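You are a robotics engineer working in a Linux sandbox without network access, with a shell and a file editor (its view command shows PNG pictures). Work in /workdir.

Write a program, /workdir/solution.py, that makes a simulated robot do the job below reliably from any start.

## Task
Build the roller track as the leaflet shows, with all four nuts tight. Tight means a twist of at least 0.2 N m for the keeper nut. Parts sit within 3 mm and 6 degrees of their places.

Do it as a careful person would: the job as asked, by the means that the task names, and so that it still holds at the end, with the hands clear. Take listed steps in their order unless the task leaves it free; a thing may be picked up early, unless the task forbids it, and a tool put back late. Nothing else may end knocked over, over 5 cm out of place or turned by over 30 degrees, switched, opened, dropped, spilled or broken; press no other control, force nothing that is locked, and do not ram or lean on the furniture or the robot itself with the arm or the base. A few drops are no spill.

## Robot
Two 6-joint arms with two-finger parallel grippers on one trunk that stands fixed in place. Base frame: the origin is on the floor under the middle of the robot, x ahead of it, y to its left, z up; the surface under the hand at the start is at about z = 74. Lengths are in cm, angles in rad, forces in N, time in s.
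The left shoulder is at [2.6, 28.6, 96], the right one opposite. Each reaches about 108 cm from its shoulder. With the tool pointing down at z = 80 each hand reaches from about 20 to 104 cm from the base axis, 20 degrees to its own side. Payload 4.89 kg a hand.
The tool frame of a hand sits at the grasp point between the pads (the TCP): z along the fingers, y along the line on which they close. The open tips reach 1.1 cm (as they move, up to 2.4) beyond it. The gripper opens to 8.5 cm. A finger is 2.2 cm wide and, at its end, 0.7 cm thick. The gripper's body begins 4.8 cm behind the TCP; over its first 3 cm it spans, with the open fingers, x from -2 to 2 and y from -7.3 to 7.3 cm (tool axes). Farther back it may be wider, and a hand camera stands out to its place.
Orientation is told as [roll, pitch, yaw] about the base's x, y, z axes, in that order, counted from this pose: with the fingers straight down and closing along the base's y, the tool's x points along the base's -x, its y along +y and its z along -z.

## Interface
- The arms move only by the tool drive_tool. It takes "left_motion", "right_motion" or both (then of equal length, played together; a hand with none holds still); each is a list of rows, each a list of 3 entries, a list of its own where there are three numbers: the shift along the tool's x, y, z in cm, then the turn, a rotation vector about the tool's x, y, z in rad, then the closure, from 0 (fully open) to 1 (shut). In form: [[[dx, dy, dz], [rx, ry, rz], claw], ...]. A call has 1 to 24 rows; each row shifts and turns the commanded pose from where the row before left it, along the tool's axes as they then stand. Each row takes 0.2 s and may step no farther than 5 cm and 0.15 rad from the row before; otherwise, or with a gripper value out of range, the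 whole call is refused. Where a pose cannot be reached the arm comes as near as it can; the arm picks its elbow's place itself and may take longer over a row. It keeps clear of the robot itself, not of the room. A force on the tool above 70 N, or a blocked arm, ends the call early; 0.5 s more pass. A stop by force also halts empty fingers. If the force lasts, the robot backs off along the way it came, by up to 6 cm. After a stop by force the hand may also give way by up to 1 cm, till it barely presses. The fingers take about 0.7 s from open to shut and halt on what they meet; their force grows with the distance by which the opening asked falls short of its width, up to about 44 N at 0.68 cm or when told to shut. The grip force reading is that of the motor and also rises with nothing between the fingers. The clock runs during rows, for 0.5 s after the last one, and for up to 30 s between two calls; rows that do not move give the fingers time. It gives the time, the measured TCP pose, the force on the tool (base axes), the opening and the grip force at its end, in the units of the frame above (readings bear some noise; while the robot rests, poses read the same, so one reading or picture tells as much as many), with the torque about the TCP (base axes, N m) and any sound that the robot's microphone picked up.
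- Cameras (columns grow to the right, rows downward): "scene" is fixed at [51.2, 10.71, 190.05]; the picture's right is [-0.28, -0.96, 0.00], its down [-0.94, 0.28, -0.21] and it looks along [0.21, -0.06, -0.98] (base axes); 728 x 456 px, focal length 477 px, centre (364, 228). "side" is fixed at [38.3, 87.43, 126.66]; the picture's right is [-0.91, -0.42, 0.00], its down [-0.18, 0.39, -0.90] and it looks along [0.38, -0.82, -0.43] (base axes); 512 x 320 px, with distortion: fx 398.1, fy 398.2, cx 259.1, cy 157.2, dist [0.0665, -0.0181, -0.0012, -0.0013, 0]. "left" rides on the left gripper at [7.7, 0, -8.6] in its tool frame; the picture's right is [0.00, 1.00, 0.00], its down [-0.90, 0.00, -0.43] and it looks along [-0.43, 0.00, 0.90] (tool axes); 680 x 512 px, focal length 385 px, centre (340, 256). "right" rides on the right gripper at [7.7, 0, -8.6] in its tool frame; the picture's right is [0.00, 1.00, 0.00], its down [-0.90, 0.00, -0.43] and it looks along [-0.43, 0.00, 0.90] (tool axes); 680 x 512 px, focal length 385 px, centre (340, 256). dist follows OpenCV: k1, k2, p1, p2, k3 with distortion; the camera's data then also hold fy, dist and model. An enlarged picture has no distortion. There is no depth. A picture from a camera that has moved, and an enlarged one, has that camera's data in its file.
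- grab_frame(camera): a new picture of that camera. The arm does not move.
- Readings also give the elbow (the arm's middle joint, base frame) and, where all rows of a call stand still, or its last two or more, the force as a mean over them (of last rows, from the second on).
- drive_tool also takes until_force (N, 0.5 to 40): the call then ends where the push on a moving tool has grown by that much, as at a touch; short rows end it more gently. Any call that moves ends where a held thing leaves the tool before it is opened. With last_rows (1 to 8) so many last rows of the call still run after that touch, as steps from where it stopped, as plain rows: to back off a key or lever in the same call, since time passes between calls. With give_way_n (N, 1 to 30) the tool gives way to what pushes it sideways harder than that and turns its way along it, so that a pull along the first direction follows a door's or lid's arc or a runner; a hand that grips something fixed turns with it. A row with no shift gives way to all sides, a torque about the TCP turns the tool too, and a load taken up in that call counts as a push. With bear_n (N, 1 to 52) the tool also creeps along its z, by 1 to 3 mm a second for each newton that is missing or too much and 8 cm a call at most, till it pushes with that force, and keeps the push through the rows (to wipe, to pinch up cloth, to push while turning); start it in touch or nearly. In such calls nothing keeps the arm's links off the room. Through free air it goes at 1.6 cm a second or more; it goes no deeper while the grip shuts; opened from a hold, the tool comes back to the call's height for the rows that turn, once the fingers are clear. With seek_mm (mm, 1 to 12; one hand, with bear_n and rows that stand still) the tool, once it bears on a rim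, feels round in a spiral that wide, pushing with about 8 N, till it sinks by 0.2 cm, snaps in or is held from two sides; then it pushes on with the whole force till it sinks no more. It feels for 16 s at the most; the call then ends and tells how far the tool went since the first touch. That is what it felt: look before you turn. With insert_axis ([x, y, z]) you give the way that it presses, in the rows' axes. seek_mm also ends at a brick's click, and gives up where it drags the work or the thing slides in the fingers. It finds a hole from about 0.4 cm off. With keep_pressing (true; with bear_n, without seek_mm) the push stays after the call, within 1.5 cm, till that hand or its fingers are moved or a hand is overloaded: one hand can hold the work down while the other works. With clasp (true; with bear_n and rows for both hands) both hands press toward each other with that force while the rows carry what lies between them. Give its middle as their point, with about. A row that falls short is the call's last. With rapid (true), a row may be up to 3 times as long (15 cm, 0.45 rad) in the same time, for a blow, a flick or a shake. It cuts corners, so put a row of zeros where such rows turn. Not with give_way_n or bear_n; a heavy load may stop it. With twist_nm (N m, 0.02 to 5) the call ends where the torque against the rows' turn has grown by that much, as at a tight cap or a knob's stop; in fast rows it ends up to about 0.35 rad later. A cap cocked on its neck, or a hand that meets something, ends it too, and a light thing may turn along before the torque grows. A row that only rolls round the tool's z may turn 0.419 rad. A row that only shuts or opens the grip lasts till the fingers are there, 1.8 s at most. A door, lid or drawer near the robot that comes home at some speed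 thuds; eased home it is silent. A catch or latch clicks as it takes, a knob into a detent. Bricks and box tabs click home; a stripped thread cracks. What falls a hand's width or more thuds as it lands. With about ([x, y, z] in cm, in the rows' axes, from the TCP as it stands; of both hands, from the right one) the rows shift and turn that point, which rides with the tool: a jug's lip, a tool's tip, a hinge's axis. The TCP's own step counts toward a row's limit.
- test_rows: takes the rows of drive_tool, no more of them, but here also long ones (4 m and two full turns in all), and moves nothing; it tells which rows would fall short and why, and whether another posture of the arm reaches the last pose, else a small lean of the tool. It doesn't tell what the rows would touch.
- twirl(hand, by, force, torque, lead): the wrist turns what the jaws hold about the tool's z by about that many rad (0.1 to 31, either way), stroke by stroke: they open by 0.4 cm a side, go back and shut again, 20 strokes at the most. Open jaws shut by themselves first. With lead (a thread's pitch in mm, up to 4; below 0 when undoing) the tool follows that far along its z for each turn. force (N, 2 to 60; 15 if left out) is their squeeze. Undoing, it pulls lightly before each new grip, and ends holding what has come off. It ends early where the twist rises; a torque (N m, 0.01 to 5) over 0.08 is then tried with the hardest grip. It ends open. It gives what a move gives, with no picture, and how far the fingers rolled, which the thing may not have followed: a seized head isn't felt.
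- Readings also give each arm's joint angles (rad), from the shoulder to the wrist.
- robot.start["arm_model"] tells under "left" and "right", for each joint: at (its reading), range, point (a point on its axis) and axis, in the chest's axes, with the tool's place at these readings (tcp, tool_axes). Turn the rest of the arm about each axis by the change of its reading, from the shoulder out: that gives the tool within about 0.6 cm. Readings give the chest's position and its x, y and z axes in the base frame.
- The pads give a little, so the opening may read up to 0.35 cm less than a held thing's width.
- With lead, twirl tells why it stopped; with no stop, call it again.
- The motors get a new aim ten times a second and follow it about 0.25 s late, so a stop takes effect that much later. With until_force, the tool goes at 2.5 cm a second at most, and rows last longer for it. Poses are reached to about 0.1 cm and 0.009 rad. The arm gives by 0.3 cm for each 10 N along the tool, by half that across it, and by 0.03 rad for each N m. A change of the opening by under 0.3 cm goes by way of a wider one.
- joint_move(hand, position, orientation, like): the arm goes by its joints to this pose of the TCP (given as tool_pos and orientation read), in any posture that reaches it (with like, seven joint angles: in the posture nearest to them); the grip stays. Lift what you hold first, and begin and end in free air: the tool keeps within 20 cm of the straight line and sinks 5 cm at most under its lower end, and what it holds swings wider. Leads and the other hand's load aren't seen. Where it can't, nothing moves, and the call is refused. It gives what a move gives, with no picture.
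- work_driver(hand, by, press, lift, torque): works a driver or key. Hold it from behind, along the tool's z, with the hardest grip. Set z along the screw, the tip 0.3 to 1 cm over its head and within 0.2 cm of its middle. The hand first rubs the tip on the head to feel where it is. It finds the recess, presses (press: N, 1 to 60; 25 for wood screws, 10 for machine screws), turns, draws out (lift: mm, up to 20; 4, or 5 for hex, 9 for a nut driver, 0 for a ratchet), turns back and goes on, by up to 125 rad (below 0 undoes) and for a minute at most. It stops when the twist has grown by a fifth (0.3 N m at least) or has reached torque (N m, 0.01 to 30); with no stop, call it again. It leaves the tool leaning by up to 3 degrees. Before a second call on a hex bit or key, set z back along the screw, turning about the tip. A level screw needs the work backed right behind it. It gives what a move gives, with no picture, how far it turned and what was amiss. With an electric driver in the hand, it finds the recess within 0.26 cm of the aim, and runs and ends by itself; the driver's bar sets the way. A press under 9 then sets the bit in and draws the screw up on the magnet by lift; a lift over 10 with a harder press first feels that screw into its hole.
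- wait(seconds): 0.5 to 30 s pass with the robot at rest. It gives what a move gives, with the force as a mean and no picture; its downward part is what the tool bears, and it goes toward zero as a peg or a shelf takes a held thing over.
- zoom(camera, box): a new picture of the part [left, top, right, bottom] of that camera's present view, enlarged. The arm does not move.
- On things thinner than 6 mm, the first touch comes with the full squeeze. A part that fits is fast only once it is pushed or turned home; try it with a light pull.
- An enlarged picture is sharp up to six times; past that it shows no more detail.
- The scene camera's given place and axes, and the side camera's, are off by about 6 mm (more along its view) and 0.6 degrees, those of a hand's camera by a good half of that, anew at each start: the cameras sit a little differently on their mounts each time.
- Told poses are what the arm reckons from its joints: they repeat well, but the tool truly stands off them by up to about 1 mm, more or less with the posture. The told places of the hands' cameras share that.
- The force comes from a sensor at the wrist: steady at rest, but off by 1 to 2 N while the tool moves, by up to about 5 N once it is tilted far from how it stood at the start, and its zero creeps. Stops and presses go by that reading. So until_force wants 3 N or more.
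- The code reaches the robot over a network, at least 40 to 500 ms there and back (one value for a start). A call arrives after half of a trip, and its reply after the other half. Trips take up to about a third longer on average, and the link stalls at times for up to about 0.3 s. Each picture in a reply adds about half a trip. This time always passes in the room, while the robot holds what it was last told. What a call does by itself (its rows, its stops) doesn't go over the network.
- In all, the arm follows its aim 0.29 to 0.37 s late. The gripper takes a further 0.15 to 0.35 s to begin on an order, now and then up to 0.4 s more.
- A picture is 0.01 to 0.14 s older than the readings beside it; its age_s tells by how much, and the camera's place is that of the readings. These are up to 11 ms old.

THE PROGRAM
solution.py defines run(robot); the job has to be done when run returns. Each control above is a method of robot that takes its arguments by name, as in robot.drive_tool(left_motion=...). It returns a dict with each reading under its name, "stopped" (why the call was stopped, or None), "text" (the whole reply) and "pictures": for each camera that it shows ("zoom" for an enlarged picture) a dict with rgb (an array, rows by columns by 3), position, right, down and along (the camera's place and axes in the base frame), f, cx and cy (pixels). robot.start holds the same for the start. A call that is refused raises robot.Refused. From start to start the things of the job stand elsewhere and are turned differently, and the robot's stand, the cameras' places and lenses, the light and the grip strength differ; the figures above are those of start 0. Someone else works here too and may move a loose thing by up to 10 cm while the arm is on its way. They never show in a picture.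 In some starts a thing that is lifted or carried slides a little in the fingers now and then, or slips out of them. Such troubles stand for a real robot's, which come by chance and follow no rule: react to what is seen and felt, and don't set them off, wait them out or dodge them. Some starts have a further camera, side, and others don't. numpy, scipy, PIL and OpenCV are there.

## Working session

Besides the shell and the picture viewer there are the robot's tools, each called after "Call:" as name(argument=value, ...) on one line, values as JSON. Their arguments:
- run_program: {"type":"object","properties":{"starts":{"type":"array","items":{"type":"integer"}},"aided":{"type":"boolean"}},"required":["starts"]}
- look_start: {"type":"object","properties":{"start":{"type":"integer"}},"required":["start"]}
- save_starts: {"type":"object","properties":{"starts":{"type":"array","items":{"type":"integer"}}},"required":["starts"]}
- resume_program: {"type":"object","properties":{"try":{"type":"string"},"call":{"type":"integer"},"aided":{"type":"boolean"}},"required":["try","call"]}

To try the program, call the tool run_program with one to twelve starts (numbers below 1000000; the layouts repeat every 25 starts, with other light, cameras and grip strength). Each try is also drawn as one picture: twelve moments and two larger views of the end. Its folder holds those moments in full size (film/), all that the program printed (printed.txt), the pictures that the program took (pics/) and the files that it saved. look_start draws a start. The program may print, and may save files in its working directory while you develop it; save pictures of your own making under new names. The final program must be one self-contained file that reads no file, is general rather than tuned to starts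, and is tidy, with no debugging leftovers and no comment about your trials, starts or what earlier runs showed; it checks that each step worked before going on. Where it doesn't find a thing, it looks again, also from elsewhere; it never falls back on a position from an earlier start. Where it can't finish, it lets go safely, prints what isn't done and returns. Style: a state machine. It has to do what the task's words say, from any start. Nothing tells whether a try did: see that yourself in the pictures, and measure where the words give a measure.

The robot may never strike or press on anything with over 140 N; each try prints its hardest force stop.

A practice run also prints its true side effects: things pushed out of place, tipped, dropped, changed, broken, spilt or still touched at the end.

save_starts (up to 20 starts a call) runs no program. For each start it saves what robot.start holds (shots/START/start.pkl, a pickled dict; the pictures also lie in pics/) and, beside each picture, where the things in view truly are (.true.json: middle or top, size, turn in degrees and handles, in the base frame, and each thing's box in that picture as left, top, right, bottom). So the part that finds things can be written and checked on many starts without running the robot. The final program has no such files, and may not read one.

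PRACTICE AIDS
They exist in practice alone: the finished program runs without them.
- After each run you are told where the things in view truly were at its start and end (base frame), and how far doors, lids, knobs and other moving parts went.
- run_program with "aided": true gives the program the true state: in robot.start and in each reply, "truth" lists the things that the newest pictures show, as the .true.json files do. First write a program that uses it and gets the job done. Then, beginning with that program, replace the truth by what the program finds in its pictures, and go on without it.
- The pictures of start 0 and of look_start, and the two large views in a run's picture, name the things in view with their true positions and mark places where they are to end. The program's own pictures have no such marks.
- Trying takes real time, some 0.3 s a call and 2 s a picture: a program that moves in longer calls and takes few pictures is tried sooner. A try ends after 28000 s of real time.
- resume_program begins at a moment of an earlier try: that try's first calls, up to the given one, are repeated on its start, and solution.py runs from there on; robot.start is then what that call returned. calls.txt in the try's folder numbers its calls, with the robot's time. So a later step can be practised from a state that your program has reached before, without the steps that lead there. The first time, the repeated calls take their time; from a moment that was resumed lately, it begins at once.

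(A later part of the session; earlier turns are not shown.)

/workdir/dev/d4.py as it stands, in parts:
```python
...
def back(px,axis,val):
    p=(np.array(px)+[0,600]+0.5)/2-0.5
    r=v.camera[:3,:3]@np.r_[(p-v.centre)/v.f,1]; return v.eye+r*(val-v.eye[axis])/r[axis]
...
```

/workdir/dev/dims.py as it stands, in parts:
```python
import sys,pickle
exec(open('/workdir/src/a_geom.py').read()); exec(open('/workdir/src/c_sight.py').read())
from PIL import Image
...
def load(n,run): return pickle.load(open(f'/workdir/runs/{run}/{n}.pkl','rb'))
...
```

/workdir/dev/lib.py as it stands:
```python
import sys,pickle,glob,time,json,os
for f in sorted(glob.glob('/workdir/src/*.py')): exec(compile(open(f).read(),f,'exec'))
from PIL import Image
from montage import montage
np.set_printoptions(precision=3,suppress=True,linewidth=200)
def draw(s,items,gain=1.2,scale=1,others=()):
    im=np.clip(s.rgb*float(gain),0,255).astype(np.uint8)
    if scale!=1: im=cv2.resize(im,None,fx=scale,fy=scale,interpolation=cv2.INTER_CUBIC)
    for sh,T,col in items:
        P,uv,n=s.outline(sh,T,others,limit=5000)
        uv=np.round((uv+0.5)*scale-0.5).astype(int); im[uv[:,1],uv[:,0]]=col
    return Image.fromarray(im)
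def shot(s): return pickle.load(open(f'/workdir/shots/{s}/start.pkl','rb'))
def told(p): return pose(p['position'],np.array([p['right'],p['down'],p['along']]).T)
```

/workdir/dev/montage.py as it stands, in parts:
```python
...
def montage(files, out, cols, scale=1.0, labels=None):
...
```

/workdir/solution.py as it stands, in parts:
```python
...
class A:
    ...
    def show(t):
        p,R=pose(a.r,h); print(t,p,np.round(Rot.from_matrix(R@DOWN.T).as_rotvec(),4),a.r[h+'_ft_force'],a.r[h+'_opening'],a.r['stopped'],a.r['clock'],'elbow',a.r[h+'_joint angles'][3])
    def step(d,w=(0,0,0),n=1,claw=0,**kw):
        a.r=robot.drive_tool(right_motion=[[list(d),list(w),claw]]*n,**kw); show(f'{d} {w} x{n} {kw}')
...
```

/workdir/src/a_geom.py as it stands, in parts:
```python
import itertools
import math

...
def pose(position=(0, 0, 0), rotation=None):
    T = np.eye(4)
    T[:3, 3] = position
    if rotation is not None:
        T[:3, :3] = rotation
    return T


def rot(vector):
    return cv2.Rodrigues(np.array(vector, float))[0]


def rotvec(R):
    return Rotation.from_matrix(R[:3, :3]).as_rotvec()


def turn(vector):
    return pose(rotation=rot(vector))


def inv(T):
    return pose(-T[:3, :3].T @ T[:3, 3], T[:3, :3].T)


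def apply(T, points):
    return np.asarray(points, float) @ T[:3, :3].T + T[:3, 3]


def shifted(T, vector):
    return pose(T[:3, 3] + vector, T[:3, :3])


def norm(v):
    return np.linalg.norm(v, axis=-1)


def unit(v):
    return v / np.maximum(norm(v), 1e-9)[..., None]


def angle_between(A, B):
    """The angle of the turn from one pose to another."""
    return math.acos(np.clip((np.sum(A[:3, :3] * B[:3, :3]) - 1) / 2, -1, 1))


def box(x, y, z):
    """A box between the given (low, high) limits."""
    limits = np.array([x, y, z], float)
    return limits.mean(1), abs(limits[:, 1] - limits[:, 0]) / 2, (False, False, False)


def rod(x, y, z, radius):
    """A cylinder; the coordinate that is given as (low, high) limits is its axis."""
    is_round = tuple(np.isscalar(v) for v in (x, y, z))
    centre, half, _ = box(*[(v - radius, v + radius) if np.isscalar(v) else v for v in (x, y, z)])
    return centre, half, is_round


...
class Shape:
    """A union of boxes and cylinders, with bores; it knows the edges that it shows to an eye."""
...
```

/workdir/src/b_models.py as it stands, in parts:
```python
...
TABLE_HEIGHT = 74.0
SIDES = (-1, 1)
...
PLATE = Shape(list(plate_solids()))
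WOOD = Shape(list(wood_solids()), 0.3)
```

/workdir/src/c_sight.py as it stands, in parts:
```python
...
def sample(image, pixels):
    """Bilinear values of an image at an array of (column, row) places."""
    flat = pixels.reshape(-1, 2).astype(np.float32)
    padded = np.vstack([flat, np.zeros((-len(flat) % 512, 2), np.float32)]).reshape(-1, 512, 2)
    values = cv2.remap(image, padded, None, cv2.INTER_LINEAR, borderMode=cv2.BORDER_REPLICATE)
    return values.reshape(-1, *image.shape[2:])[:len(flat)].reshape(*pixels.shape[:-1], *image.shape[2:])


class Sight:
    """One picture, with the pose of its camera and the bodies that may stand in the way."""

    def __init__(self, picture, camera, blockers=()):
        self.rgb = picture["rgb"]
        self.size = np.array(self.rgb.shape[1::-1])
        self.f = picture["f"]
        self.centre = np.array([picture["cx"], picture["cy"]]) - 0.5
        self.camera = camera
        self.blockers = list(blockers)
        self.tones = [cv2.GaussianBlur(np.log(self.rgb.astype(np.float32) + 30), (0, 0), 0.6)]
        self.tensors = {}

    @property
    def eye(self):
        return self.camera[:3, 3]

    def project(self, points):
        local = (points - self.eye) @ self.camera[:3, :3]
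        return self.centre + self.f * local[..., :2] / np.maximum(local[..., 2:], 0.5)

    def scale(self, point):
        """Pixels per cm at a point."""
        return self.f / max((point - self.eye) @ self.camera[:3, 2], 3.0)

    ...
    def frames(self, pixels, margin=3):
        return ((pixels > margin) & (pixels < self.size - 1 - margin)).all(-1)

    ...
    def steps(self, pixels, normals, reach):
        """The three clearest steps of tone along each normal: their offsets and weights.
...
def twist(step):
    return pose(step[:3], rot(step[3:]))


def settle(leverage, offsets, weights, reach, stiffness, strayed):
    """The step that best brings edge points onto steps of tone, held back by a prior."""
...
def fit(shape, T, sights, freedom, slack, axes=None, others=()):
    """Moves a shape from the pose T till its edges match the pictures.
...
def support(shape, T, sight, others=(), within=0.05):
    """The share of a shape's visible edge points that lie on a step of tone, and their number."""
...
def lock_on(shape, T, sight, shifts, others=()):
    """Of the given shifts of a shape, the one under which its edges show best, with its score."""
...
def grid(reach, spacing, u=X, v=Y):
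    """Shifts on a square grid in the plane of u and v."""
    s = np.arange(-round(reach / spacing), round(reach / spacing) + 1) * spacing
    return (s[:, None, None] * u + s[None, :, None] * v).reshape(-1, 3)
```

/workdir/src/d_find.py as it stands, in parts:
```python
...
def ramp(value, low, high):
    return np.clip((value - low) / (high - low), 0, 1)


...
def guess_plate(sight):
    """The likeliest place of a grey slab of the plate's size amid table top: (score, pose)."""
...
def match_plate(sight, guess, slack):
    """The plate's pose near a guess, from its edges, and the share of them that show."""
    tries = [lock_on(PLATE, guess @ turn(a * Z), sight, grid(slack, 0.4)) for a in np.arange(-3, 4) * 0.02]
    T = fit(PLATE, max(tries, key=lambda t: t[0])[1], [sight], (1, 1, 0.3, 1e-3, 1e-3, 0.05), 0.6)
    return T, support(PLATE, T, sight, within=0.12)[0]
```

```bash
cd /workdir && cat >> src/b_models.py <<'EOF'

# The leaflet's stand, from the middle of its lower edge: a sheet that leans back.
LEAFLET = Shape([box((0.57 * z, 19), (-21, 21), (z - 1, z)) for z in range(1, 27)], 0.7, lines=[
    ((0, -21, 0.2), (0, 21, 0.2)), ((15, -21, 26.3), (15, 21, 26.3)),
    *[((0, s * 21, 0.2), (15, s * 21, 26.3)) for s in SIDES]])

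# The table's top, and the room's walls and door frame, which hem it in: (low, high) in x and y.
TABLE_TOP = np.array([(-25.5, -66.5), (44, 66.5)])
ROOM = np.array([[(44.5, -200), (200, 200)], [(-200, -200), (200, -69.5)], [(-200, -200), (-49, -58)]])


class Kind:
    """A kind of part. Its frame has the plate's axes when it is in place.

    half: half its size; axis: the axis that it is round about; flips: axes of half turns that leave
    it alike; ups: what may point up when it lies loose; seats: its places; entry: how far it slides home."""

    def __init__(self, name, shape, half, axis, flips, ups, seats, entry):
        self.name, self.shape, self.half, self.axis = name, shape, np.array(half), axis
        self.flips = [np.eye(4)] + [turn(np.pi * flip) for flip in flips]
        self.seats = [pose(seat) for seat in seats]
        self.entry = entry
        self.rests = [pose(abs(up) @ self.half * Z, swing(up, Z)) for up in ups]

    def is_upright_round(self, T):
        return self.axis is not None and abs(T[2, self.axis]) > 0.7

    def likenesses(self):
        """Turns of the part that leave it alike."""
        spins = [np.eye(4)] if self.axis is None else [
            turn(a * np.eye(3)[self.axis]) for a in np.radians(np.arange(0, 360, 15))]
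        return np.array([spin @ flip for spin in spins for flip in self.flips])

    def apart(self, A, B):
        """Distance and angle between two poses, likeness allowed for."""
        angle = min(angle_between(A @ flip, B) if self.axis is None else
                    math.acos(np.clip((A @ flip)[:3, self.axis] @ B[:3, self.axis], -1, 1)) for flip in self.flips)
        return norm(A[:3, 3] - B[:3, 3]), angle


BLOCK = Kind("bearing block",
             Shape([box((-0.785, 0.785), (-1.275, 1.275), (-1.1, -0.03)),
                    *[box((-0.785, 0.785), (s * 0.7, s * 1.275), (-0.03, 1.08)) for s in SIDES]], 0.1),
             (0.8, 1.3, 1.1), None, [Z], [Z, X, Y, -Z],
             [(s * 6.4, y, 3.9) for s in (1, -1) for y in (7.5, 0, -7.5)], 1.0)
ROLLER = Kind("track roller", Shape([rod((-4.92, 4.92), 0, 0, 1.9), rod((-7.17, 7.17), 0, 0, 0.5)], 0.15),
              (7.2, 1.9, 1.9), 0, [Z], [Z], [(0, y, 4.38) for y in (-7.5, 0, 7.5)], 1.15)
BAR = Kind("keeper bar", Shape([box((-1.09, 1.09), (-13.49, 13.49), (-0.5, 0.47))], 0.15,
                               [rod(0, s * 12, (-0.5, 0.47), 0.47) for s in SIDES]),
           (1.1, 13.5, 0.5), None, [X, Y, Z], [Z, X], [(s * 6.4, 0, 5.5) for s in (1, -1)], 2.0)
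NUT = Kind("keeper nut", Shape([rod(0, 0, (-0.33, 0.76), 1.25)], 0.08, [rod(0, 0, (-0.33, 0.76), 0.43)]),
           (1.3, 1.3, 0.75), 2, [], [Z, X], [(s * 6.4, t * 12, 6.75) for t in SIDES for s in (1, -1)], 1.0)
GUIDE = Kind("guide roller", Shape([rod(0, 0, (-1.95, 1.95), 1.4)], 0.1, [rod(0, 0, (-1.95, 1.95), 0.53)]),
             (1.4, 1.4, 2.0), 2, [X], [Z, X], [(s * 3.4, 16.5, 6.0) for s in (1, -1)], 4.2)
STOP = Kind("length stop", Shape([box((-1.95, 1.95), (-0.775, 0.775), (-3.68, 3.7))], 0.15),
            (2.0, 0.8, 3.75), None, [X, Y, Z], [Z, Y, X], [(0, -16.2, 4.75)], 2.0)
KINDS = (BLOCK, ROLLER, BAR, NUT, GUIDE, STOP)  # in the leaflet's order

# The hand, in the tool's frame.
FULL_OPENING = 8.5
DOWN = np.diag([-1.0, 1.0, -1.0])
MOUNT = pose((7.69, 0, -8.6), rot(-0.444 * Y) @ rot(np.pi / 2 * Z))

# The edges of the open fingers that the hand's camera sees best.
FINGER_EDGES = Shape([box((-0.1, 0.1), (-0.1, 0.1), (20, 20.1))], 0.1, lines=[
    (np.multiply(a, (1, s, 1)), np.multiply(b, (1, s, 1))) for s in SIDES for a, b in (
        ((1.1, 4.4, 0.6), (1.1, 4.4, -2.5)), ((1.1, 4.915, 0.6), (1.1, 4.915, -2.5)),
        ((1.1, 4.35, 0.79), (1.1, 4.9, 0.79)), ((1.1, 4.35, -2.605), (1.1, 4.9, -2.605)),
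        ((0.6, 4.27, 1.165), (-0.7, 4.27, 1.165)), ((-1.11, 4.27, 0.5), (-1.11, 4.27, -2.3)))])


def finger_tip(opening):
    """How far the finger tips reach beyond the TCP."""
    return math.sqrt(5.7 ** 2 - (opening / 2 - 0.53) ** 2) - 3.26


def hand_solids(opening):
    w, tip = opening / 2, finger_tip(opening)
    for s in SIDES:
        yield box((-1.1, 1.1), (s * w, s * (w + 0.7)), (tip - 3.8, tip))
        yield box((-0.85, 0.85), (s * (w + 0.7), s * (w + 1.45)), (tip - 3.8, tip - 0.75))
        yield box((-1.4, 1.4), (s * w, s * (w + 3.3)), (tip - 6, tip - 3.8))
    yield box((-2, 2), (-7.3, 7.3), (-10.3, -4.9))
    yield box((-3.8, 3.8), (-3.8, 3.8), (-20, -10.3))
    yield box((-5.5, -3.1), (-1.6, 1.6), (-12.5, -8.6))


@functools.lru_cache(None)
def hand_shape(opening):
    return Shape(list(hand_solids(opening)), 5)


@functools.lru_cache(None)
def hand_points(opening):
    """Points on the undersides and flanks of the hand and of its camera."""
    points = []
    for centre, half, _ in [*hand_solids(opening), box((6.3, 10), (-1.4, 1.4), (-12, -8.5))]:
        spacing = 0.4 if half[1] < 0.5 else 1.0 if centre[2] > -12 else 2.0
        x, y = (np.linspace(-1, 1, 1 + math.ceil(2 * h / spacing)) for h in half[:2])
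        points += [centre + half * (u, v, 1) for u in x for v in y]
        points += [centre + half * (u, v, z) for u in SIDES for v in SIDES for z in (-1, 0, 0.5)]
    return np.array(points)
EOF
python - <<'EOF'
import re
s=open('/workdir/src/a_geom.py').read()
s=s.replace("import itertools\n","import functools\nimport itertools\n")
s=s.replace('''def turn(vector):''','''def swing(a, b):
    """The least rotation that takes the direction a to b."""
    axis = np.cross(a, b)
    return rot((unit(axis) if norm(axis) > 1e-9 else Y) * math.atan2(norm(axis), a @ b))


def turn(vector):''')
s=s.replace('''def inv(T):
    return pose(-T[:3, :3].T @ T[:3, 3], T[:3, :3].T)


def apply(T, points):
    return np.asarray(points, float) @ T[:3, :3].T + T[:3, 3]


def shifted(T, vector):
    return pose(T[:3, 3] + vector, T[:3, :3])
''','''def inv(T):
    return np.linalg.inv(T)


def apply(T, points):
    """Points moved by a pose, or by each of an array of poses."""
    shift = T[:3, 3] if T.ndim == 2 else T[:, None, :3, 3]
    return np.asarray(points, float) @ np.swapaxes(T[..., :3, :3], -1, -2) + shift


def shifted(T, vector):
    T = T.copy()
    T[..., :3, 3] += vector
    return T
''')
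open('/workdir/src/a_geom.py','w').write(s)
EOF
cat > src/e_arm.py <<'EOF'


# ----------------------------------------------------------------------------------------------
# The arms.
# ----------------------------------------------------------------------------------------------

UPPER_ARM, FOREARM, WRIST_ASIDE, WRIST_AHEAD, WRIST_TO_TCP = 42.5, 39.2, 13.4, 10.0, 24.2
LONGEST_SPAN, SHORTEST_SPAN, MOST_ROLL = 81.45, 28.0, 2.95


def heading(T):
    """The tool's yaw, and the rotation vector that tilts it from upright."""
    tilt = swing(-Z, T[:3, 2])
    level = tilt.T @ T[:3, :3] @ DOWN
    return math.atan2(level[1, 0], level[0, 0]), rotvec(tilt)


def line(A, B, step=4.0, extra_turns=0):
    """Poses from A (left out) to B, each within a row's limits of the one before."""
    (yaw_a, tilt_a), (yaw_b, tilt_b) = heading(A), heading(B)
    spin = (yaw_b - yaw_a + np.pi) % (2 * np.pi) - np.pi + 2 * np.pi * extra_turns
    shift = B[:3, 3] - A[:3, 3]
    count = max(1, math.ceil(max(norm(shift) / step, math.hypot(1.1 * spin, norm(tilt_b - tilt_a)) / 0.135)))
    return [pose(A[:3, 3] + s * shift, rot(tilt_a + s * (tilt_b - tilt_a)) @ rot((yaw_a + s * spin) * Z) @ DOWN)
            for s in np.arange(1, count + 1) / count]


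class Arm:
    """One arm: its reach, its commanded pose, and the true place of the camera on its hand."""

    def __init__(self, robot, readings, side):
        self.robot, self.readings, self.side = robot, readings, side
        self.outward = 1 if side == "left" else -1
        self.base = np.add(readings["chest position"], readings["arm_model"][side]["point"][0])
        self.mount = MOUNT
        self.aim = self.tool
        self.trust = 1
        self.claw = 0.0

    def reading(self, name):
        return np.array(self.readings[f"{self.side}_{name}"], float)

    @property
    def tool(self):
        return pose(self.reading("tool_pos"), Rotation.from_euler("xyz", self.reading("orientation")).as_matrix() @ DOWN)

    @property
    def opening(self):
        return float(self.reading("opening"))

    def posture(self, T):
        """For an array of tool poses: the reach to spare, the wrist's roll, and points along the arm."""
        along = T[:, :3, 2]
        wrist = T[:, :3, 3] - WRIST_TO_TCP * along - self.base
        pan = np.arctan2(wrist[:, 1], wrist[:, 0])
        pan += self.outward * np.arcsin(WRIST_ASIDE / np.maximum(norm(wrist[:, :2]), WRIST_ASIDE))
        ahead = np.stack([np.cos(pan), np.sin(pan), 0 * pan], 1)
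        aside = np.cross(Z, ahead)
        link = unit(np.cross(along, aside))
        inner = wrist - WRIST_AHEAD * link
        outer = inner + self.outward * WRIST_ASIDE * aside
        span = norm(outer)
        rise = np.arctan2(outer[:, 2], (outer * ahead).sum(1)) + np.arccos(
            np.clip((UPPER_ARM ** 2 + span ** 2 - FOREARM ** 2) / (2 * UPPER_ARM * span), -1, 1))
        elbow = UPPER_ARM * (np.cos(rise)[:, None] * ahead + np.sin(rise)[:, None] * Z)
        roll = np.arctan2((np.cross(T[:, :3, 0], link) * along).sum(1), -(link * T[:, :3, 0]).sum(1))
        joints = np.stack([wrist, inner, *[outer + s * (elbow - outer) for s in np.linspace(0, 1, 6)]], 1)
        return np.minimum(LONGEST_SPAN - span, span - SHORTEST_SPAN), roll, joints + self.base

    def reaches(self, T):
        spare, roll, _ = self.posture(T)
        return (spare >= 0) & (abs(roll) < MOST_ROLL)

    def within_reach(self, T):
        """An array of poses, with those that are too far drawn in towards the arm's base."""
        inward = unit((self.base - T[:, :3, 3]) * (1, 1, 0))
        for _ in range(3):
            far = norm(self.base - T[:, :3, 3]) > 65
            T = shifted(T, inward * (far * np.maximum(-self.posture(T)[0], 0))[:, None])
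        return T

    def take_in(self, reply, disturbed):
        """Notes a reply. Rows add up in the robot, so the aim is kept here and eased towards the readings."""
        self.readings.update(reply)
        miss = inv(self.aim) @ self.tool
        if disturbed or reply["stopped"] or norm(miss[:3, 3]) > 0.2 or angle_between(self.aim, self.tool) > 0.02:
            self.aim, self.trust = self.tool, 0
        else:
            self.trust = min(self.trust + 1, 5)
            self.aim = self.aim @ twist(np.r_[miss[:3, 3], rotvec(miss)] / self.trust)

    def drive(self, poses, **options):
        """Drives through the poses; tells whether it got to the end."""
        for first in range(0, len(poses), 24):
            rows = []
            for T in poses[first:first + 24]:
                step, self.aim = inv(self.aim) @ T, T
                rows.append([step[:3, 3].tolist(), rotvec(step).tolist(), self.claw])
            self.take_in(self.robot.drive_tool(**{self.side + "_motion": rows}, **options), "bear_n" in options)
            if self.readings["stopped"]:
                return False
        return True

    def go(self, T, step=2.0, **options):
        return self.drive(line(self.aim, T, step), **options)

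    def aim_fingers(self, opening):
        self.claw = float(np.clip(1 - opening / FULL_OPENING, 0, 1))

    def set_fingers(self, opening):
        self.aim_fingers(opening)
        self.drive([self.aim])

    def look(self, about=None, power=1):
        """A picture from the hand's camera, enlarged about a point if one is given."""
        blockers = [(hand_shape(round(self.opening, 1)), self.tool)]
        if about is None:
            picture = self.robot.grab_frame(camera=self.side)["pictures"][self.side]
        else:
            whole = Sight(self.robot.start["pictures"][self.side], self.tool @ self.mount)
            half = whole.size / power / 2
            middle = np.clip(whole.project(about), half, whole.size - half)
            corners = [int(v) for v in (*(middle - half), *(middle + half))]
            picture = self.robot.zoom(camera=self.side, box=corners)["pictures"]["zoom"]
        return Sight(picture, self.tool @ self.mount, blockers, self)
EOF
python - <<'EOF'
s=open('/workdir/src/c_sight.py').read()
s=s.replace('''    def __init__(self, picture, camera, blockers=()):''','''    def __init__(self, picture, camera, blockers=(), arm=None):''')
s=s.replace('''        self.blockers = list(blockers)
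''','''        self.blockers = list(blockers)
        self.arm = arm
        self.tool = arm.tool if arm else None
''')
open('/workdir/src/c_sight.py','w').write(s)
EOF
cat > src/f_world.py <<'EOF'


# ----------------------------------------------------------------------------------------------
# What is where, and how to move a hand among it.
# ----------------------------------------------------------------------------------------------

class Part:
    def __init__(self, kind, T):
        self.kind, self.pose = kind, T
        self.seat = None

    @property
    def place(self):
        return self.pose[:3, 3]

    @property
    def body(self):
        return self.kind.shape, self.pose


class Relief:
    """The heights of things on the table, as maps in which they are grown sideways by several margins."""

    CELL = 0.1
    CORNER = np.array([-32, -72])
    SIZE = np.array([780, 1440])
    MARGINS = (0.15, 0.4, 0.9)
    BALL = 6.3 * unit(np.array([v for v in itertools.product((-1, 0, 1), (-1, 0, 1), (-1, 0)) if any(v)], float))

    def __init__(self, plate, bodies):
        self.back = inv(plate)
        hulls = [apply(self.back @ T, hull) for shape, T in bodies for hull in shape.hulls]
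        self.maps = np.zeros((len(self.MARGINS), *self.SIZE), np.float32)
        for hull in sorted(hulls, key=lambda h: h[:, 2].max()):
            outline = cv2.convexHull(np.round((hull[:, :2] - self.CORNER) / self.CELL)[:, ::-1].astype(np.int32))
            for heights, margin in zip(self.maps, self.MARGINS):
                cv2.fillConvexPoly(heights, outline, hull[:, 2].max())
                cv2.polylines(heights, [outline], True, hull[:, 2].max(), round(2 * margin / self.CELL))

    def grade(self, points, above=0.07):
        """For each set of points, how many of the margins it keeps, all the way up from there."""
        points = points @ self.back[:3, :3].T + self.back[:3, 3]
        cells = np.clip(np.round((points[..., :2] - self.CORNER) / self.CELL), 0, self.SIZE - 1).astype(int)
        clear = (points[..., 2] > self.maps[:, cells[..., 0], cells[..., 1]] + above).all(-1).sum(0)
        flat = points[..., None, :2]
        return clear * ~((flat > ROOM[:, 0]) & (flat < ROOM[:, 1])).all(-1).any((-1, -2))

    def grade_arm(self, arm, T, points, above=0.07):
        """The same for the hand's points at an array of poses, but nought where the arm has no room."""
        joints = arm.posture(T)[2]
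        skin = (joints[:, :, None] + self.BALL).reshape(len(T), -1, 3)
        return self.grade(apply(T, points), above) * (self.grade(skin) > 0)


class World:
    def __init__(self):
        self.plate = None
        self.leaflet = None
        self.parts = []

    def fixtures(self):
        return [(PLATE, self.plate), (WOOD, self.plate), (LEAFLET, self.leaflet)]

    def bodies(self, without=()):
        return self.fixtures() + [part.body for part in self.parts if part not in without]

    def relief(self, without=()):
        return Relief(self.plate, self.bodies(without))

    def height(self, points):
        return points[..., 2] - self.plate[2, 3]

    def loose(self, kind=None):
        return [part for part in self.parts if part.seat is None and kind in (None, part.kind)]


CRUISE = 9.8  # the least height over the table of anything that travels


def route(world, arm, goal, load=None):
    """Poses that take the hand up, across and down to the goal without touching anything, or None."""
    points = hand_points(round(FULL_OPENING * (1 - arm.claw), 1))
    if load is not None:
        points = np.vstack([points, load])
    relief = world.relief()
    ends = np.array([arm.aim, goal])
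    lifts = np.maximum(CRUISE - world.height(apply(ends, points)).min(1), 0)
    start, end = arm.within_reach(shifted(ends, lifts[:, None] * Z))
    rise = [*line(arm.aim, start, 3), start] if lifts[0] > 0.3 else []
    start = start if rise else arm.aim
    fall = [end, *line(end, goal, 3)] if lifts[1] > 0.3 else []
    end = end if fall else goal
    for aside, up in ((0, 0), (0, 1.5), (4, 1), (8, 2), (14, 3), (22, 5), (8, 12), (30, 12)):
        detour = up * Z - aside * world.plate[:3, 0]
        for extra_turns in (0, 1, -1):
            across = line(start, shifted(start, detour)) if up else []
            across += line(shifted(start, detour), shifted(end, detour), 4.5, extra_turns)
            across += line(shifted(end, detour), end) if up else []
            across = arm.within_reach(np.array([start, *across]))
            spare, roll, _ = arm.posture(across)
            if abs(np.diff(roll)).max() < 1 and spare.min() > -0.1:
                between = np.array([T for A, B in zip(across, across[1:]) for T in line(A, B, 1.5)])
                if relief.grade_arm(arm, between, points, 0.5).min() >= 2:
                    return [*rise, *across[1:-1], end, *fall]
    return None


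def viewpoints(world, arms, target, distance, direction):
    """Hands and tool poses whose camera looks at the target about along a direction, the best first."""
    relief = world.relief()
    turns = np.array([turn(yaw * Z) @ turn(-tilt * Y) @ pose(rotation=DOWN)
                      for yaw in np.radians(np.arange(0, 360, 15)) for tilt in np.radians((-12, 0, 10, 20, 30, 42))])
    options = []
    for rank, arm in enumerate(arms):
        rays = (turns @ arm.mount)[:, :3, :3] @ unit(np.array([0, -0.1, 1]))
        T = shifted(turns, target - distance * rays - (turns @ arm.mount)[:, :3, 3])
        spare, roll, _ = arm.posture(T)
        good = (spare > 0) & (abs(roll) < 2.6) & (relief.grade_arm(arm, T, hand_points(FULL_OPENING), 2.5) > 2)
        cost = 4 * norm(rays - unit(direction)) + 0.3 * abs(roll - arm.posture(arm.aim[None])[1]) + 1.2 * rank
        options += [(cost[k], arm, T[k]) for k in np.flatnonzero(good)]
    return [option[1:] for option in sorted(options, key=lambda option: option[0])]
EOF
cat >> src/d_find.py <<'EOF'


def find_leaflet(sights, plate):
    """The pose of the leaflet's stand behind the plate: white just inside its border, and not outside."""
    middle = np.array([7.5, 0, 13.2])
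    inner, outer = (middle + (LEAFLET.points - middle) * k for k in (0.95, 1.06))
    whites = [ramp(warm, 0.2, 0.35) * ramp(bright, 0.0, 0.3) for warm, _, bright in map(tints, sights)]
    shifts = np.array([(x, y, 0) for x in np.arange(8, 28, 0.7) for y in np.arange(-20, 20, 0.7)]) @ plate[:3, :3].T
    best = (-1e9, None)
    for yaw in np.radians(np.arange(-24, 25, 3)):
        T = plate @ turn(yaw * Z)
        scores = 0
        for sight, white in zip(sights, whites):
            a, b = (sight.project(apply(T, border[::3]) + shifts[:, None]) for border in (inner, outer))
            scores = scores + ((sample(white, a) - sample(white, b)) * sight.frames(a) * sight.frames(b)).sum(1)
        best = max(best, (scores.max(), shifted(T, shifts[scores.argmax()])), key=lambda b: b[0])
    return fit(LEAFLET, best[1], sights, (1, 1, 1e-3, 1e-4, 1e-4, 0.05), 0.8)


def find_fingers(sight):
    """The camera's place on its hand, roughly, from where the open fingers show."""
    right, down, along = sight.camera[:3, :3].T
    tries = [lock_on(FINGER_EDGES, shifted(sight.tool, depth * along), sight, grid(0.9, 0.08, right, down))
             for depth in np.arange(-1.2, 1.3, 0.15)]
    return inv(max(tries, key=lambda t: t[0])[1]) @ sight.camera


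def calibrate(sights, plate, others):
    """Fits the plate's pose and the cameras' places on the hands to all the pictures at once.

    Each picture's hand may stand a little off its reading. Returns the plate's pose."""
    arms = sorted({sight.arm for sight in sights}, key=lambda arm: arm.side)
    spread = np.r_[1, 1, 0.5, 2e-4, 2e-4, 0.03, np.tile([0.5] * 3 + [0.01] * 3, len(arms)),
                   np.tile([0.04] * 3 + [6e-4] * 3, len(sights))]
    state = np.zeros(len(spread))
    mounts = {arm: arm.mount for arm in arms}
    for slack in (0.5, 0.3, 0.2, 0.1, 0.06, None):
        T = plate @ twist(state[:6])
        terms = []
        for k, sight in enumerate(sights):
            mount, stand = (slice(6 * i + 6, 6 * i + 12) for i in (arms.index(sight.arm), len(arms) + k))
            sight.arm.mount = twist(state[mount]) @ mounts[sight.arm]
            tool = sight.tool @ twist(state[stand])
            sight.camera = tool @ sight.arm.mount
            if slack is None:
                continue
            hand, sight.blockers = sight.blockers, []
            fingers = sight.outline(FINGER_EDGES, tool)
            sight.blockers = hand
            for is_plate, (points, pixels, normals) in enumerate((fingers, sight.outline(PLATE, T, others, 400))):
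                if len(points) > 20:
                    leverage = np.zeros((len(points), len(state)))
                    leverage[:, mount] = -sight.leverage(points, normals, tool)
                    leverage[:, stand] = is_plate * leverage[:, mount]
                    leverage[:, :6] = is_plate * sight.leverage(points, normals, T)
                    reach = max(2.0, slack * (1 if is_plate else 0.4) * sight.scale(points.mean(0)))
                    terms.append((leverage, *sight.steps(pixels, normals, reach), np.full(len(points), reach)))
        if terms:
            state += settle(*map(np.concatenate, zip(*terms)), 1 / spread ** 2, state)
    return T
EOF
cat > dev/e4.py <<'EOF'


import pickle, time
def run(robot):
    readings = dict(robot.start)
    arms = {side: Arm(robot, readings, side) for side in ("left", "right")}
    w = World()
    p = robot.start["pictures"]["scene"]
    scene = Sight(p, pose(p["position"], np.array([p["right"], p["down"], p["along"]]).T))
    w.plate = match_plate(scene, guess_plate(scene)[1], 2.5)[0]
    w.leaflet = find_leaflet([scene], w.plate)
    print('plate', w.plate[:3,3], rotvec(w.plate), 'leaflet', (inv(w.plate)@w.leaflet)[:3,3], rotvec(inv(w.plate)@w.leaflet))
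    drop = (TABLE_HEIGHT - w.plate[2,3]) * Z
    w.plate, w.leaflet = shifted(w.plate, drop), shifted(w.leaflet, drop)
    log = []; active=[None]
    def travel(arm, T):
        r = route(w, arm, T)
        if r is None: print('NO ROUTE'); return False
        ok = arm.drive(r)
        print(arm.side, np.round(T[:3,3],1), len(r), ok, np.round((inv(T)@arm.tool)[:3,3],2), np.round(rotvec(inv(T)@arm.tool),3), 'roll', arm.posture(T[None])[1].round(2), arm.reading('joint angles')[6], readings['clock'], readings['stopped'])
        return ok
    def park(arm):
        travel(arm, pose(arm.base + (42, -arm.outward*4, 12), DOWN))
    def view(order, target, dist, d):
        for arm, T in viewpoints(w, order, apply(w.plate, target), dist, w.plate[:3,:3]@np.array(d))[:4]:
            for a in arms.values():
                if a is not arm and active[0] is not arm: park(a)
            active[0]=arm
            if travel(arm, T):
                r = robot.grab_frame(camera=arm.side)
                log.append((arm.side, arm.tool, arm.opening, r['pictures'][arm.side], r.get('truth'), target))
                return
        print('no view', target)
    L, R = arms['left'], arms['right']
    for y in (-47, -24): 
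        for x in ((-12, 11) if y==-47 else (11,-12)): view([R, L], (x, y, 0), 31, (0, 0, -1))
    for a in (0.3, 1.9, -1.3): view([R], (0, -4, 2), 26, (0.4*math.cos(a), 0.4*math.sin(a), -1))
    view([R, L], (-15, 0, 0), 31, (0,0,-1))
    view([R, L], (15, 0, 0), 31, (0.2,0,-1))
    for a in (-0.3, -1.9, 1.3): view([L], (0, 4, 2), 26, (0.4*math.cos(a), 0.4*math.sin(a), -1))
    for y in (24, 47): 
        for x in ((-12, 11) if y==24 else (11,-12)): view([L, R], (x, y, 0), 31, (0, 0, -1))
    truth = {}
    for r in [robot.start.get('truth')] + [l[4] for l in log]:
        for t in (r or []): truth[t['name'], tuple(t['centre'])] = t
    print(len(truth), 'things')
    pickle.dump((robot.start, w.plate, w.leaflet, log, list(truth.values())), open('survey.pkl', 'wb'))
EOF
cat src/*.py dev/e4.py > solution.py && cd dev && python - <<'EOF'
from lib import *
PL=pickle.load(open('plates.pkl','rb'))
print(MOUNT)
ims=[]
for s in range(20):
    d=shot(s);p=d['pictures']['scene'];v=Sight(p,told(p));t=time.time()
    L=find_leaflet([v],PL[s]);r=inv(PL[s])@L
    print(s,r[:3,3],rotvec(r)[2],support(LEAFLET,L,v,within=0.5),time.time()-t)
    ims.append(draw(v,[(LEAFLET,L,(255,0,0))],1,1))
    for h in('left','right'):
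        a=Arm(None,d,h);sp,ro,j=a.posture(a.tool[None])
        if s in(0,13): print(h,sp,ro,d[h+'_joint angles'],j[0,-1],d[h+'_elbow'])
montage(ims,'m1.png',4,0.66)
EOF
```

```text
[[ 0.    -0.903 -0.43   7.69 ]
 [ 1.     0.     0.     0.   ]
 [ 0.    -0.43   0.903 -8.6  ]
 [ 0.     0.     0.     1.   ]]
0 [21.74   0.109  0.   ] 0.006730387339069048 (1.0, 165) 0.3325810432434082
left [26.305] [-0.251] [0.251, 0.099, 0.0, 1.662, 1.761, 1.571, 0.25] [ 10.087  40.955 138.301] [9.9, 40.31, 138.29]
right [23.196] [-0.089] [-0.089, 0.223, 0.0, 1.555, 1.78, 1.571, -0.089] [ 15.415 -42.836 137.448] [15.52, -42.12, 137.4]
1 [22.284  0.064  0.   ] 0.0588106723153751 (1.0, 157) 0.29583048820495605
2 [19.482  8.128 -0.   ] -0.004844337515686363 (0.9956969022750854, 206) 0.2976548671722412
3 [18.101 -9.136 -0.   ] -0.019200722503292064 (1.0, 206) 0.36786770820617676
4 [11.935 -2.774  0.001] 0.05954523541602235 (0.9967212677001953, 206) 0.29125118255615234
5 [ 18.962 -12.554  -0.   ] 0.16231491746525187 (0.9753515720367432, 206) 0.2839009761810303
6 [22.156 -4.772  0.   ] 0.004376972213373824 (1.0, 206) 0.27866673469543457
7 [20.364 -9.102 -0.   ] -0.017559325609444076 (1.0, 206) 0.29329729080200195
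8 [18.434 12.451  0.   ] -0.2570860749086421 (1.0, 140) 0.2948122024536133
9 [20.793  3.551  0.   ] -0.07884508301511703 (0.9868059754371643, 206) 0.2867715358734131
10 [20.955 -1.831  0.   ] 0.075956750571537 (1.0, 206) 0.29767870903015137
11 [18.909  0.137  0.   ] -0.07218378504537239 (0.9609094262123108, 206) 0.2832376956939697
12 [20.363 -6.04   0.   ] 0.11365904852204894 (0.9730224609375, 206) 0.2812075614929199
13 [21.081 12.183 -0.   ] -0.07043965870589865 (1.0, 206) 0.2862663269042969
left [19.33] [-0.581] [0.581, 0.218, 0.0, 1.415, 1.634, 1.569, 0.581] [ 13.674  36.939 137.494] [13.32, 36.41, 137.49]
right [23.09] [-1.545] [-1.546, 0.079, 0.0, 1.791, 1.871, 1.571, -1.546] [  6.077 -45.348 138.369] [6.8, -45.31, 138.39]
14 [17.715  8.252 -0.   ] -0.14890928365434544 (1.0, 206) 0.28763914108276367
15 [19.829  8.36  -0.   ] -0.15315108761757137 (1.0, 206) 0.2879190444946289
16 [19.182  6.804  0.   ] 0.21271852031271263 (1.0, 206) 0.2813124656677246
17 [19.639  5.666 -0.   ] 0.016092070583908883 (1.0, 206) 0.2894890308380127
18 [21.119 -7.787 -0.   ] -0.014257607640156251 (1.0, 168) 0.29276466369628906
19 [20.873  2.317 -0.   ] -0.09346433176475248 (1.0, 138) 0.29123663902282715
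```

Call:
run_program(starts=[1,2,3,4,5,6,7,9,10,11,12,13], aided=true)

```text
start 1: the program ran to its end; ended at 70 s after 35 calls; force stops 0; side effects: none; picture: runs/006_start1/film.png
truly, at the start (base frame, cm): bearing block middle [84.1, -39.8, 75.1], turned 131.0 degrees; bearing block middle [100.6, -17.0, 75.1], turned -163.0 degrees; bearing block middle [80.1, -32.2, 75.1], turned -114.0 degrees; bearing block middle [65.1, -29.3, 75.1], turned -23.0 degrees; bearing block middle [77.3, -54.7, 75.1], turned -83.0 degrees; bearing block middle [93.4, -39.4, 75.1], turned 16.0 degrees; track roller middle [82.9, 24.3, 76.7], turned -74.0 degrees; track roller middle [98.9, 8.4, 75.9], turned -12.0 degrees; track roller middle [72.7, 19.1, 75.9], turned -79.0 degrees; keeper bar middle [62.8, -10.7, 74.5], turned -90.0 degrees; guide roller middle [67.6, 21.7, 76.0], turned 122.0 degrees; keeper bar middle [69.6, -3.6, 74.5], turned -97.0 degrees; guide roller middle [82.7, 46.1, 76.0], turned -148.0 degrees; length stop middle [74.7, -34.6, 77.7], turned -179.0 degrees; keeper nut middle [73.3, -41.7, 74.8], turned -2.0 degrees; keeper nut middle [68.4, -45.1, 74.8], turned 126.0 degrees
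truly, at the end (base frame, cm): bearing block middle [84.1, -39.8, 75.1], turned 131.0 degrees; bearing block middle [100.6, -17.0, 75.1], turned -163.0 degrees; bearing block middle [80.1, -32.2, 75.1], turned -114.0 degrees; bearing block middle [65.1, -29.3, 75.1], turned -23.0 degrees; bearing block middle [77.3, -54.7, 75.1], turned -83.0 degrees; bearing block middle [93.4, -39.4, 75.1], turned 16.0 degrees; track roller middle [82.9, 24.3, 76.7], turned -74.0 degrees; track roller middle [98.9, 8.4, 75.9], turned -12.0 degrees; track roller middle [72.7, 19.1, 75.9], turned -79.0 degrees; keeper bar middle [62.8, -10.7, 74.5], turned -90.0 degrees; guide roller middle [67.6, 21.7, 76.0], turned 122.0 degrees; keeper bar middle [69.6, -3.6, 74.5], turned -97.0 degrees; guide roller middle [82.7, 46.1, 76.0], turned -148.0 degrees; length stop middle [74.7, -34.6, 77.7], turned -179.0 degrees; keeper nut middle [73.3, -41.7, 74.8], turned -2.0 degrees; keeper nut middle [68.4, -45.1, 74.8], turned 126.0 degrees
plate [86.54319188 -4.07658245 74.36282172] [ 0.00015107 -0.00023505 -0.00308531] leaflet [2.22837959e+01 6.42078134e-02 1.43600139e-04] [6.94462365e-07 1.71555509e-06 5.88106723e-02]
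left [ 48.  38. 108.] 5 True [ 0.04 -0.01 -0.03] [ 0.004 -0.002  0.   ] roll [0.23] -0.23 2.8 None
right [ 75.9 -51.4  94.7] 8 True [-0.03  0.02  0.01] [-0.001  0.002  0.003] roll [-0.06] -0.056 5.7 None
right [ 96.6 -52.5  94.7] 16 True [ 0.05 -0.02 -0.04] [-0.001  0.001 -0.003] roll [1.78] 1.778 10.4 None
right [ 96.7 -29.5  94.7] 6 True [ 0.03 -0.06  0.05] [-0.001 -0.001 -0.003] roll [2.04] 2.042 13.2 None
right [ 73.7 -29.4  94.7] 6 True [-0.04 -0.05 -0.08] [-0.002  0.002 -0.003] roll [2.02] 2.021 15.9 None
right [85.5 -8.4 91.9] 20 True [ 0.02 -0.03  0.01] [ 0.  0. -0.] roll [-0.02] -0.017 21.4 None
right [86.8 -9.1 91.9] 13 True [-0.01 -0.03  0.02] [-0.002 -0.003  0.002] roll [-1.6] -1.599 25.5 None
right [86.2 -7.  91.9] 26 True [ 0.02 -0.01  0.  ] [ 0.002 -0.004 -0.002] roll [1.57] 1.567 33.2 None
right [71.9 -5.5 94.7] 4 True [ 0.04 -0.01 -0.05] [-0.007  0.001 -0.002] roll [1.57] 1.566 35.5 None
right [92.2 -1.6 92.4] 10 True [ 0.03 -0.03 -0.03] [ 0.002  0.002 -0.004] roll [0.58] 0.578 39.0 None
right [ 48. -38. 108.] 14 True [ 0.   -0.01  0.1 ] [-0.002 -0.004  0.002] roll [-0.23] -0.229 43.2 None
left [85.5  0.2 91.9] 13 True [0.02 0.08 0.2 ] [-0.003 -0.002 -0.002] roll [-0.07] 0.073 47.1 None
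left [87.5  3.6 91.4] 13 True [-0.    0.   -0.09] [ 0.009  0.001 -0.001] roll [1.59] -1.59 51.2 None
left [83.8 -2.8 91.4] 22 True [-0.02 -0.02  0.02] [ 0.007  0.002 -0.002] roll [-1.2] 1.197 57.1 None
left [75.4 21.3 94.7] 6 True [0.06 0.06 0.  ] [ 0.009 -0.001  0.002] roll [-1.08] 1.079 59.8 None
left [96.5 21.  94.7] 11 True [-0.   -0.02  0.05] [-0.003 -0.003  0.   ] roll [-2.41] 2.414 63.5 None
left [96.3 43.7 94.7] 6 True [ 0.05 -0.01 -0.04] [-0.003 -0.001  0.003] roll [-2.42] 2.421 66.3 None
left [73.3 43.7 94.7] 6 True [0.04 0.02 0.02] [-0.     0.002  0.002] roll [-2.35] 2.346 69.0 None
16 things

start 2: the program ran to its end; ended at 62 s after 36 calls; force stops 0; side effects: none; picture: runs/006_start2/film.png
truly, at the start (base frame, cm): bearing block middle [69.4, -45.3, 75.1], turned 145.0 degrees; bearing block middle [88.2, -37.3, 75.1], turned 82.0 degrees; bearing block middle [87.0, -27.5, 75.1], turned 73.0 degrees; bearing block middle [79.2, -47.7, 75.1], turned 75.0 degrees; bearing block middle [107.5, -26.3, 75.1], turned 35.0 degrees; bearing block middle [69.8, -28.6, 75.1], turned -84.0 degrees; track roller middle [69.8, 26.1, 75.9], turned -74.0 degrees; track roller middle [86.5, 32.9, 76.7], turned -90.0 degrees; track roller middle [87.5, 44.8, 76.1], turned 94.0 degrees; keeper bar middle [66.8, 3.5, 74.5], turned -88.0 degrees; guide roller middle [61.7, -4.4, 76.0], turned 89.0 degrees; keeper bar middle [73.9, 6.7, 74.5], turned 90.0 degrees; guide roller middle [95.2, 23.2, 76.0], turned 121.0 degrees; length stop middle [100.5, -8.6, 77.7], turned 7.0 degrees; keeper nut middle [99.8, -34.4, 74.8], turned 118.0 degrees; keeper nut middle [100.9, -23.4, 74.8], turned 9.0 degrees
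truly, at the end (base frame, cm): bearing block middle [69.4, -45.3, 75.1], turned 145.0 degrees; bearing block middle [88.2, -37.3, 75.1], turned 82.0 degrees; bearing block middle [87.0, -27.5, 75.1], turned 73.0 degrees; bearing block middle [79.2, -47.7, 75.1], turned 75.0 degrees; bearing block middle [107.5, -26.3, 75.1], turned 35.0 degrees; bearing block middle [69.8, -28.6, 75.1], turned -84.0 degrees; track roller middle [69.8, 26.1, 75.9], turned -74.0 degrees; track roller middle [86.5, 32.9, 76.7], turned -90.0 degrees; track roller middle [87.5, 44.8, 76.1], turned 94.0 degrees; keeper bar middle [66.8, 3.5, 74.5], turned -88.0 degrees; guide roller middle [61.7, -4.4, 76.0], turned 89.0 degrees; keeper bar middle [73.9, 6.7, 74.5], turned 90.0 degrees; guide roller middle [95.2, 23.2, 76.0], turned 121.0 degrees; length stop middle [100.5, -8.6, 77.7], turned 7.0 degrees; keeper nut middle [99.8, -34.4, 74.8], turned 118.0 degrees; keeper nut middle [100.9, -23.4, 74.8], turned 9.0 degrees
plate [8.25587422e+01 6.34379630e-02 7.39205399e+01] [ 6.05806335e-05  6.38399733e-05 -1.92734723e-02] leaflet [ 1.94818047e+01  8.12776113e+00 -1.49285348e-05] [-3.38920812e-06  1.16112185e-06 -4.84433752e-03]
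left [ 48.  38. 108.] 6 True [0.08 0.02 0.08] [ 0.002 -0.003 -0.002] roll [0.23] -0.229 3.3 None
right [ 71.2 -46.7  94.7] 3 True [-0.03 -0.04 -0.03] [-0.004 -0.001 -0.002] roll [-0.25] -0.257 4.7 None
right [ 93.1 -45.6  94.7] 11 True [-0.06  0.01  0.06] [-0.002 -0.     0.002] roll [-1.44] -1.442 8.2 None
right [ 92.7 -22.6  94.7] 6 True [0.07 0.05 0.02] [-0.     0.002  0.002] roll [-1.71] -1.709 11.4 None
right [ 69.7 -22.2  94.7] 6 True [-0.05 -0.06  0.09] [-0.     0.002  0.002] roll [-1.66] -1.656 14.6 None
right [81.4 -4.2 91.9] 13 True [ 0.01 -0.04  0.09] [ 0.002  0.002 -0.002] roll [0.04] 0.042 18.2 None
right [82.8 -5.  91.9] 13 True [0.01 0.04 0.1 ] [ 0.     0.001 -0.003] roll [-1.54] -1.545 22.0 None
right [82.2 -2.9 91.9] 26 True [ 0.01 -0.02  0.04] [-0.    -0.005 -0.002] roll [1.63] 1.627 29.1 None
right [68.  -1.2 94.7] 4 True [-0.04 -0.04  0.07] [-0.002 -0.005 -0.   ] roll [1.64] 1.644 31.1 None
right [88.2  2.3 92.4] 10 True [ 0.02 -0.07  0.06] [-0.005  0.003 -0.002] roll [0.64] 0.634 34.2 None
right [ 48. -38. 108.] 14 True [0.   0.03 0.02] [-0.005 -0.007 -0.   ] roll [-0.23] -0.23 38.1 None
left [81.6  4.3 91.9] 12 True [-0.03 -0.08 -0.05] [-0.     0.003  0.001] roll [-0.04] 0.04 41.3 None
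left [82.9  5.1 91.9] 13 True [-0.02  0.01 -0.01] [ 0.002 -0.002  0.   ] roll [1.54] -1.545 45.0 None
left [82.4  3.  91.9] 26 True [-0.02 -0.03  0.  ] [ 0.002  0.002 -0.002] roll [-1.62] 1.625 52.1 None
left [71.  25.9 94.7] 6 True [-0.05 -0.05 -0.07] [ 0.     0.002 -0.   ] roll [-1.54] 1.534 54.5 None
left [94.  25.4 94.7] 6 True [ 0.02 -0.02  0.02] [-0.002 -0.    -0.   ] roll [-1.55] 1.548 56.8 None
left [94.1 48.4 94.7] 6 True [-0.02 -0.01  0.07] [-0.     0.006  0.002] roll [-1.55] 1.546 59.1 None
left [71.1 48.8 94.7] 6 True [-0.08 -0.05  0.06] [0.002 0.001 0.002] roll [-1.44] 1.438 61.4 None
16 things

start 3: the program ran to its end; ended at 74 s after 36 calls; force stops 0; side effects: none; picture: runs/006_start3/film.png
truly, at the start (base frame, cm): bearing block middle [97.2, -21.6, 75.1], turned 149.0 degrees; bearing block middle [80.0, -26.0, 75.1], turned 112.0 degrees; bearing block middle [72.8, -37.8, 75.1], turned 1.0 degrees; bearing block middle [69.0, -14.1, 75.1], turned -95.0 degrees; bearing block middle [76.0, -42.3, 75.1], turned -160.0 degrees; bearing block middle [74.1, -25.5, 75.1], turned -115.0 degrees; track roller middle [95.0, 24.2, 75.9], turned -51.0 degrees; track roller middle [78.1, 32.9, 76.3], turned -88.0 degrees; track roller middle [70.5, 49.1, 75.9], turned -162.0 degrees; keeper bar middle [65.5, 0.0, 74.5], turned -90.0 degrees; guide roller middle [65.6, 25.5, 76.0], turned -142.0 degrees; keeper bar middle [73.0, -0.6, 74.5], turned -92.0 degrees; guide roller middle [75.2, 23.8, 76.0], turned 179.0 degrees; length stop middle [83.7, -50.2, 77.7], turned 90.0 degrees; keeper nut middle [91.1, -34.4, 74.8], turned 71.0 degrees; keeper nut middle [85.3, -44.3, 74.8], turned 44.0 degrees
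truly, at the end (base frame, cm): bearing block middle [97.2, -21.6, 75.1], turned 149.0 degrees; bearing block middle [80.0, -26.0, 75.1], turned 112.0 degrees; bearing block middle [72.8, -37.8, 75.1], turned 1.0 degrees; bearing block middle [69.0, -14.1, 75.1], turned -95.0 degrees; bearing block middle [76.0, -42.3, 75.1], turned -160.0 degrees; bearing block middle [74.1, -25.5, 75.1], turned -115.0 degrees; track roller middle [95.0, 24.2, 75.9], turned -51.0 degrees; track roller middle [78.1, 32.9, 76.3], turned -88.0 degrees; track roller middle [70.5, 49.1, 75.9], turned -162.0 degrees; keeper bar middle [65.5, 0.0, 74.5], turned -90.0 degrees; guide roller middle [65.6, 25.5, 76.0], turned -142.0 degrees; keeper bar middle [73.0, -0.6, 74.5], turned -92.0 degrees; guide roller middle [75.2, 23.8, 76.0], turned 179.0 degrees; length stop middle [83.7, -50.2, 77.7], turned 90.0 degrees; keeper nut middle [91.1, -34.4, 74.8], turned 71.0 degrees; keeper nut middle [85.3, -44.3, 74.8], turned 44.0 degrees
plate [ 8.59684186e+01 -4.48277241e-03  7.38131571e+01] [ 5.65098632e-05 -3.06328420e-05  3.43905665e-03] leaflet [ 1.81014488e+01 -9.13605131e+00 -3.55590817e-05] [-3.57421765e-06  1.56887500e-06 -1.92007225e-02]
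left [ 48.  38. 108.] 5 True [-0.01  0.02  0.01] [ 0.005 -0.003  0.   ] roll [0.23] -0.232 2.7 None
right [ 75.6 -47.5  94.7] 7 True [ 0.01  0.04 -0.03] [-0.002  0.006 -0.004] roll [-0.01] -0.012 5.2 None
right [ 96.3 -48.3  94.7] 16 True [-0.03  0.02 -0.06] [ 0.     0.001 -0.001] roll [1.83] 1.826 10.0 None
right [ 96.3 -25.3  94.7] 6 True [0.   0.01 0.08] [-0.001 -0.001 -0.003] roll [2.09] 2.089 13.1 None
right [ 73.3 -25.4  94.7] 6 True [-0.05  0.01  0.06] [-0.007  0.001 -0.002] roll [2.09] 2.086 15.9 None
right [84.9 -4.3 91.9] 20 True [-0.01  0.    0.12] [ 0.005 -0.002 -0.001] roll [0.03] 0.03 21.6 None
right [86.3 -5.1 91.9] 13 True [-0.01 -0.07  0.12] [-0.002  0.002  0.004] roll [-1.55] -1.55 25.8 None
right [85.7 -3.  91.9] 26 True [0.02 0.01 0.07] [ 0.002 -0.005  0.   ] roll [1.61] 1.614 33.7 None
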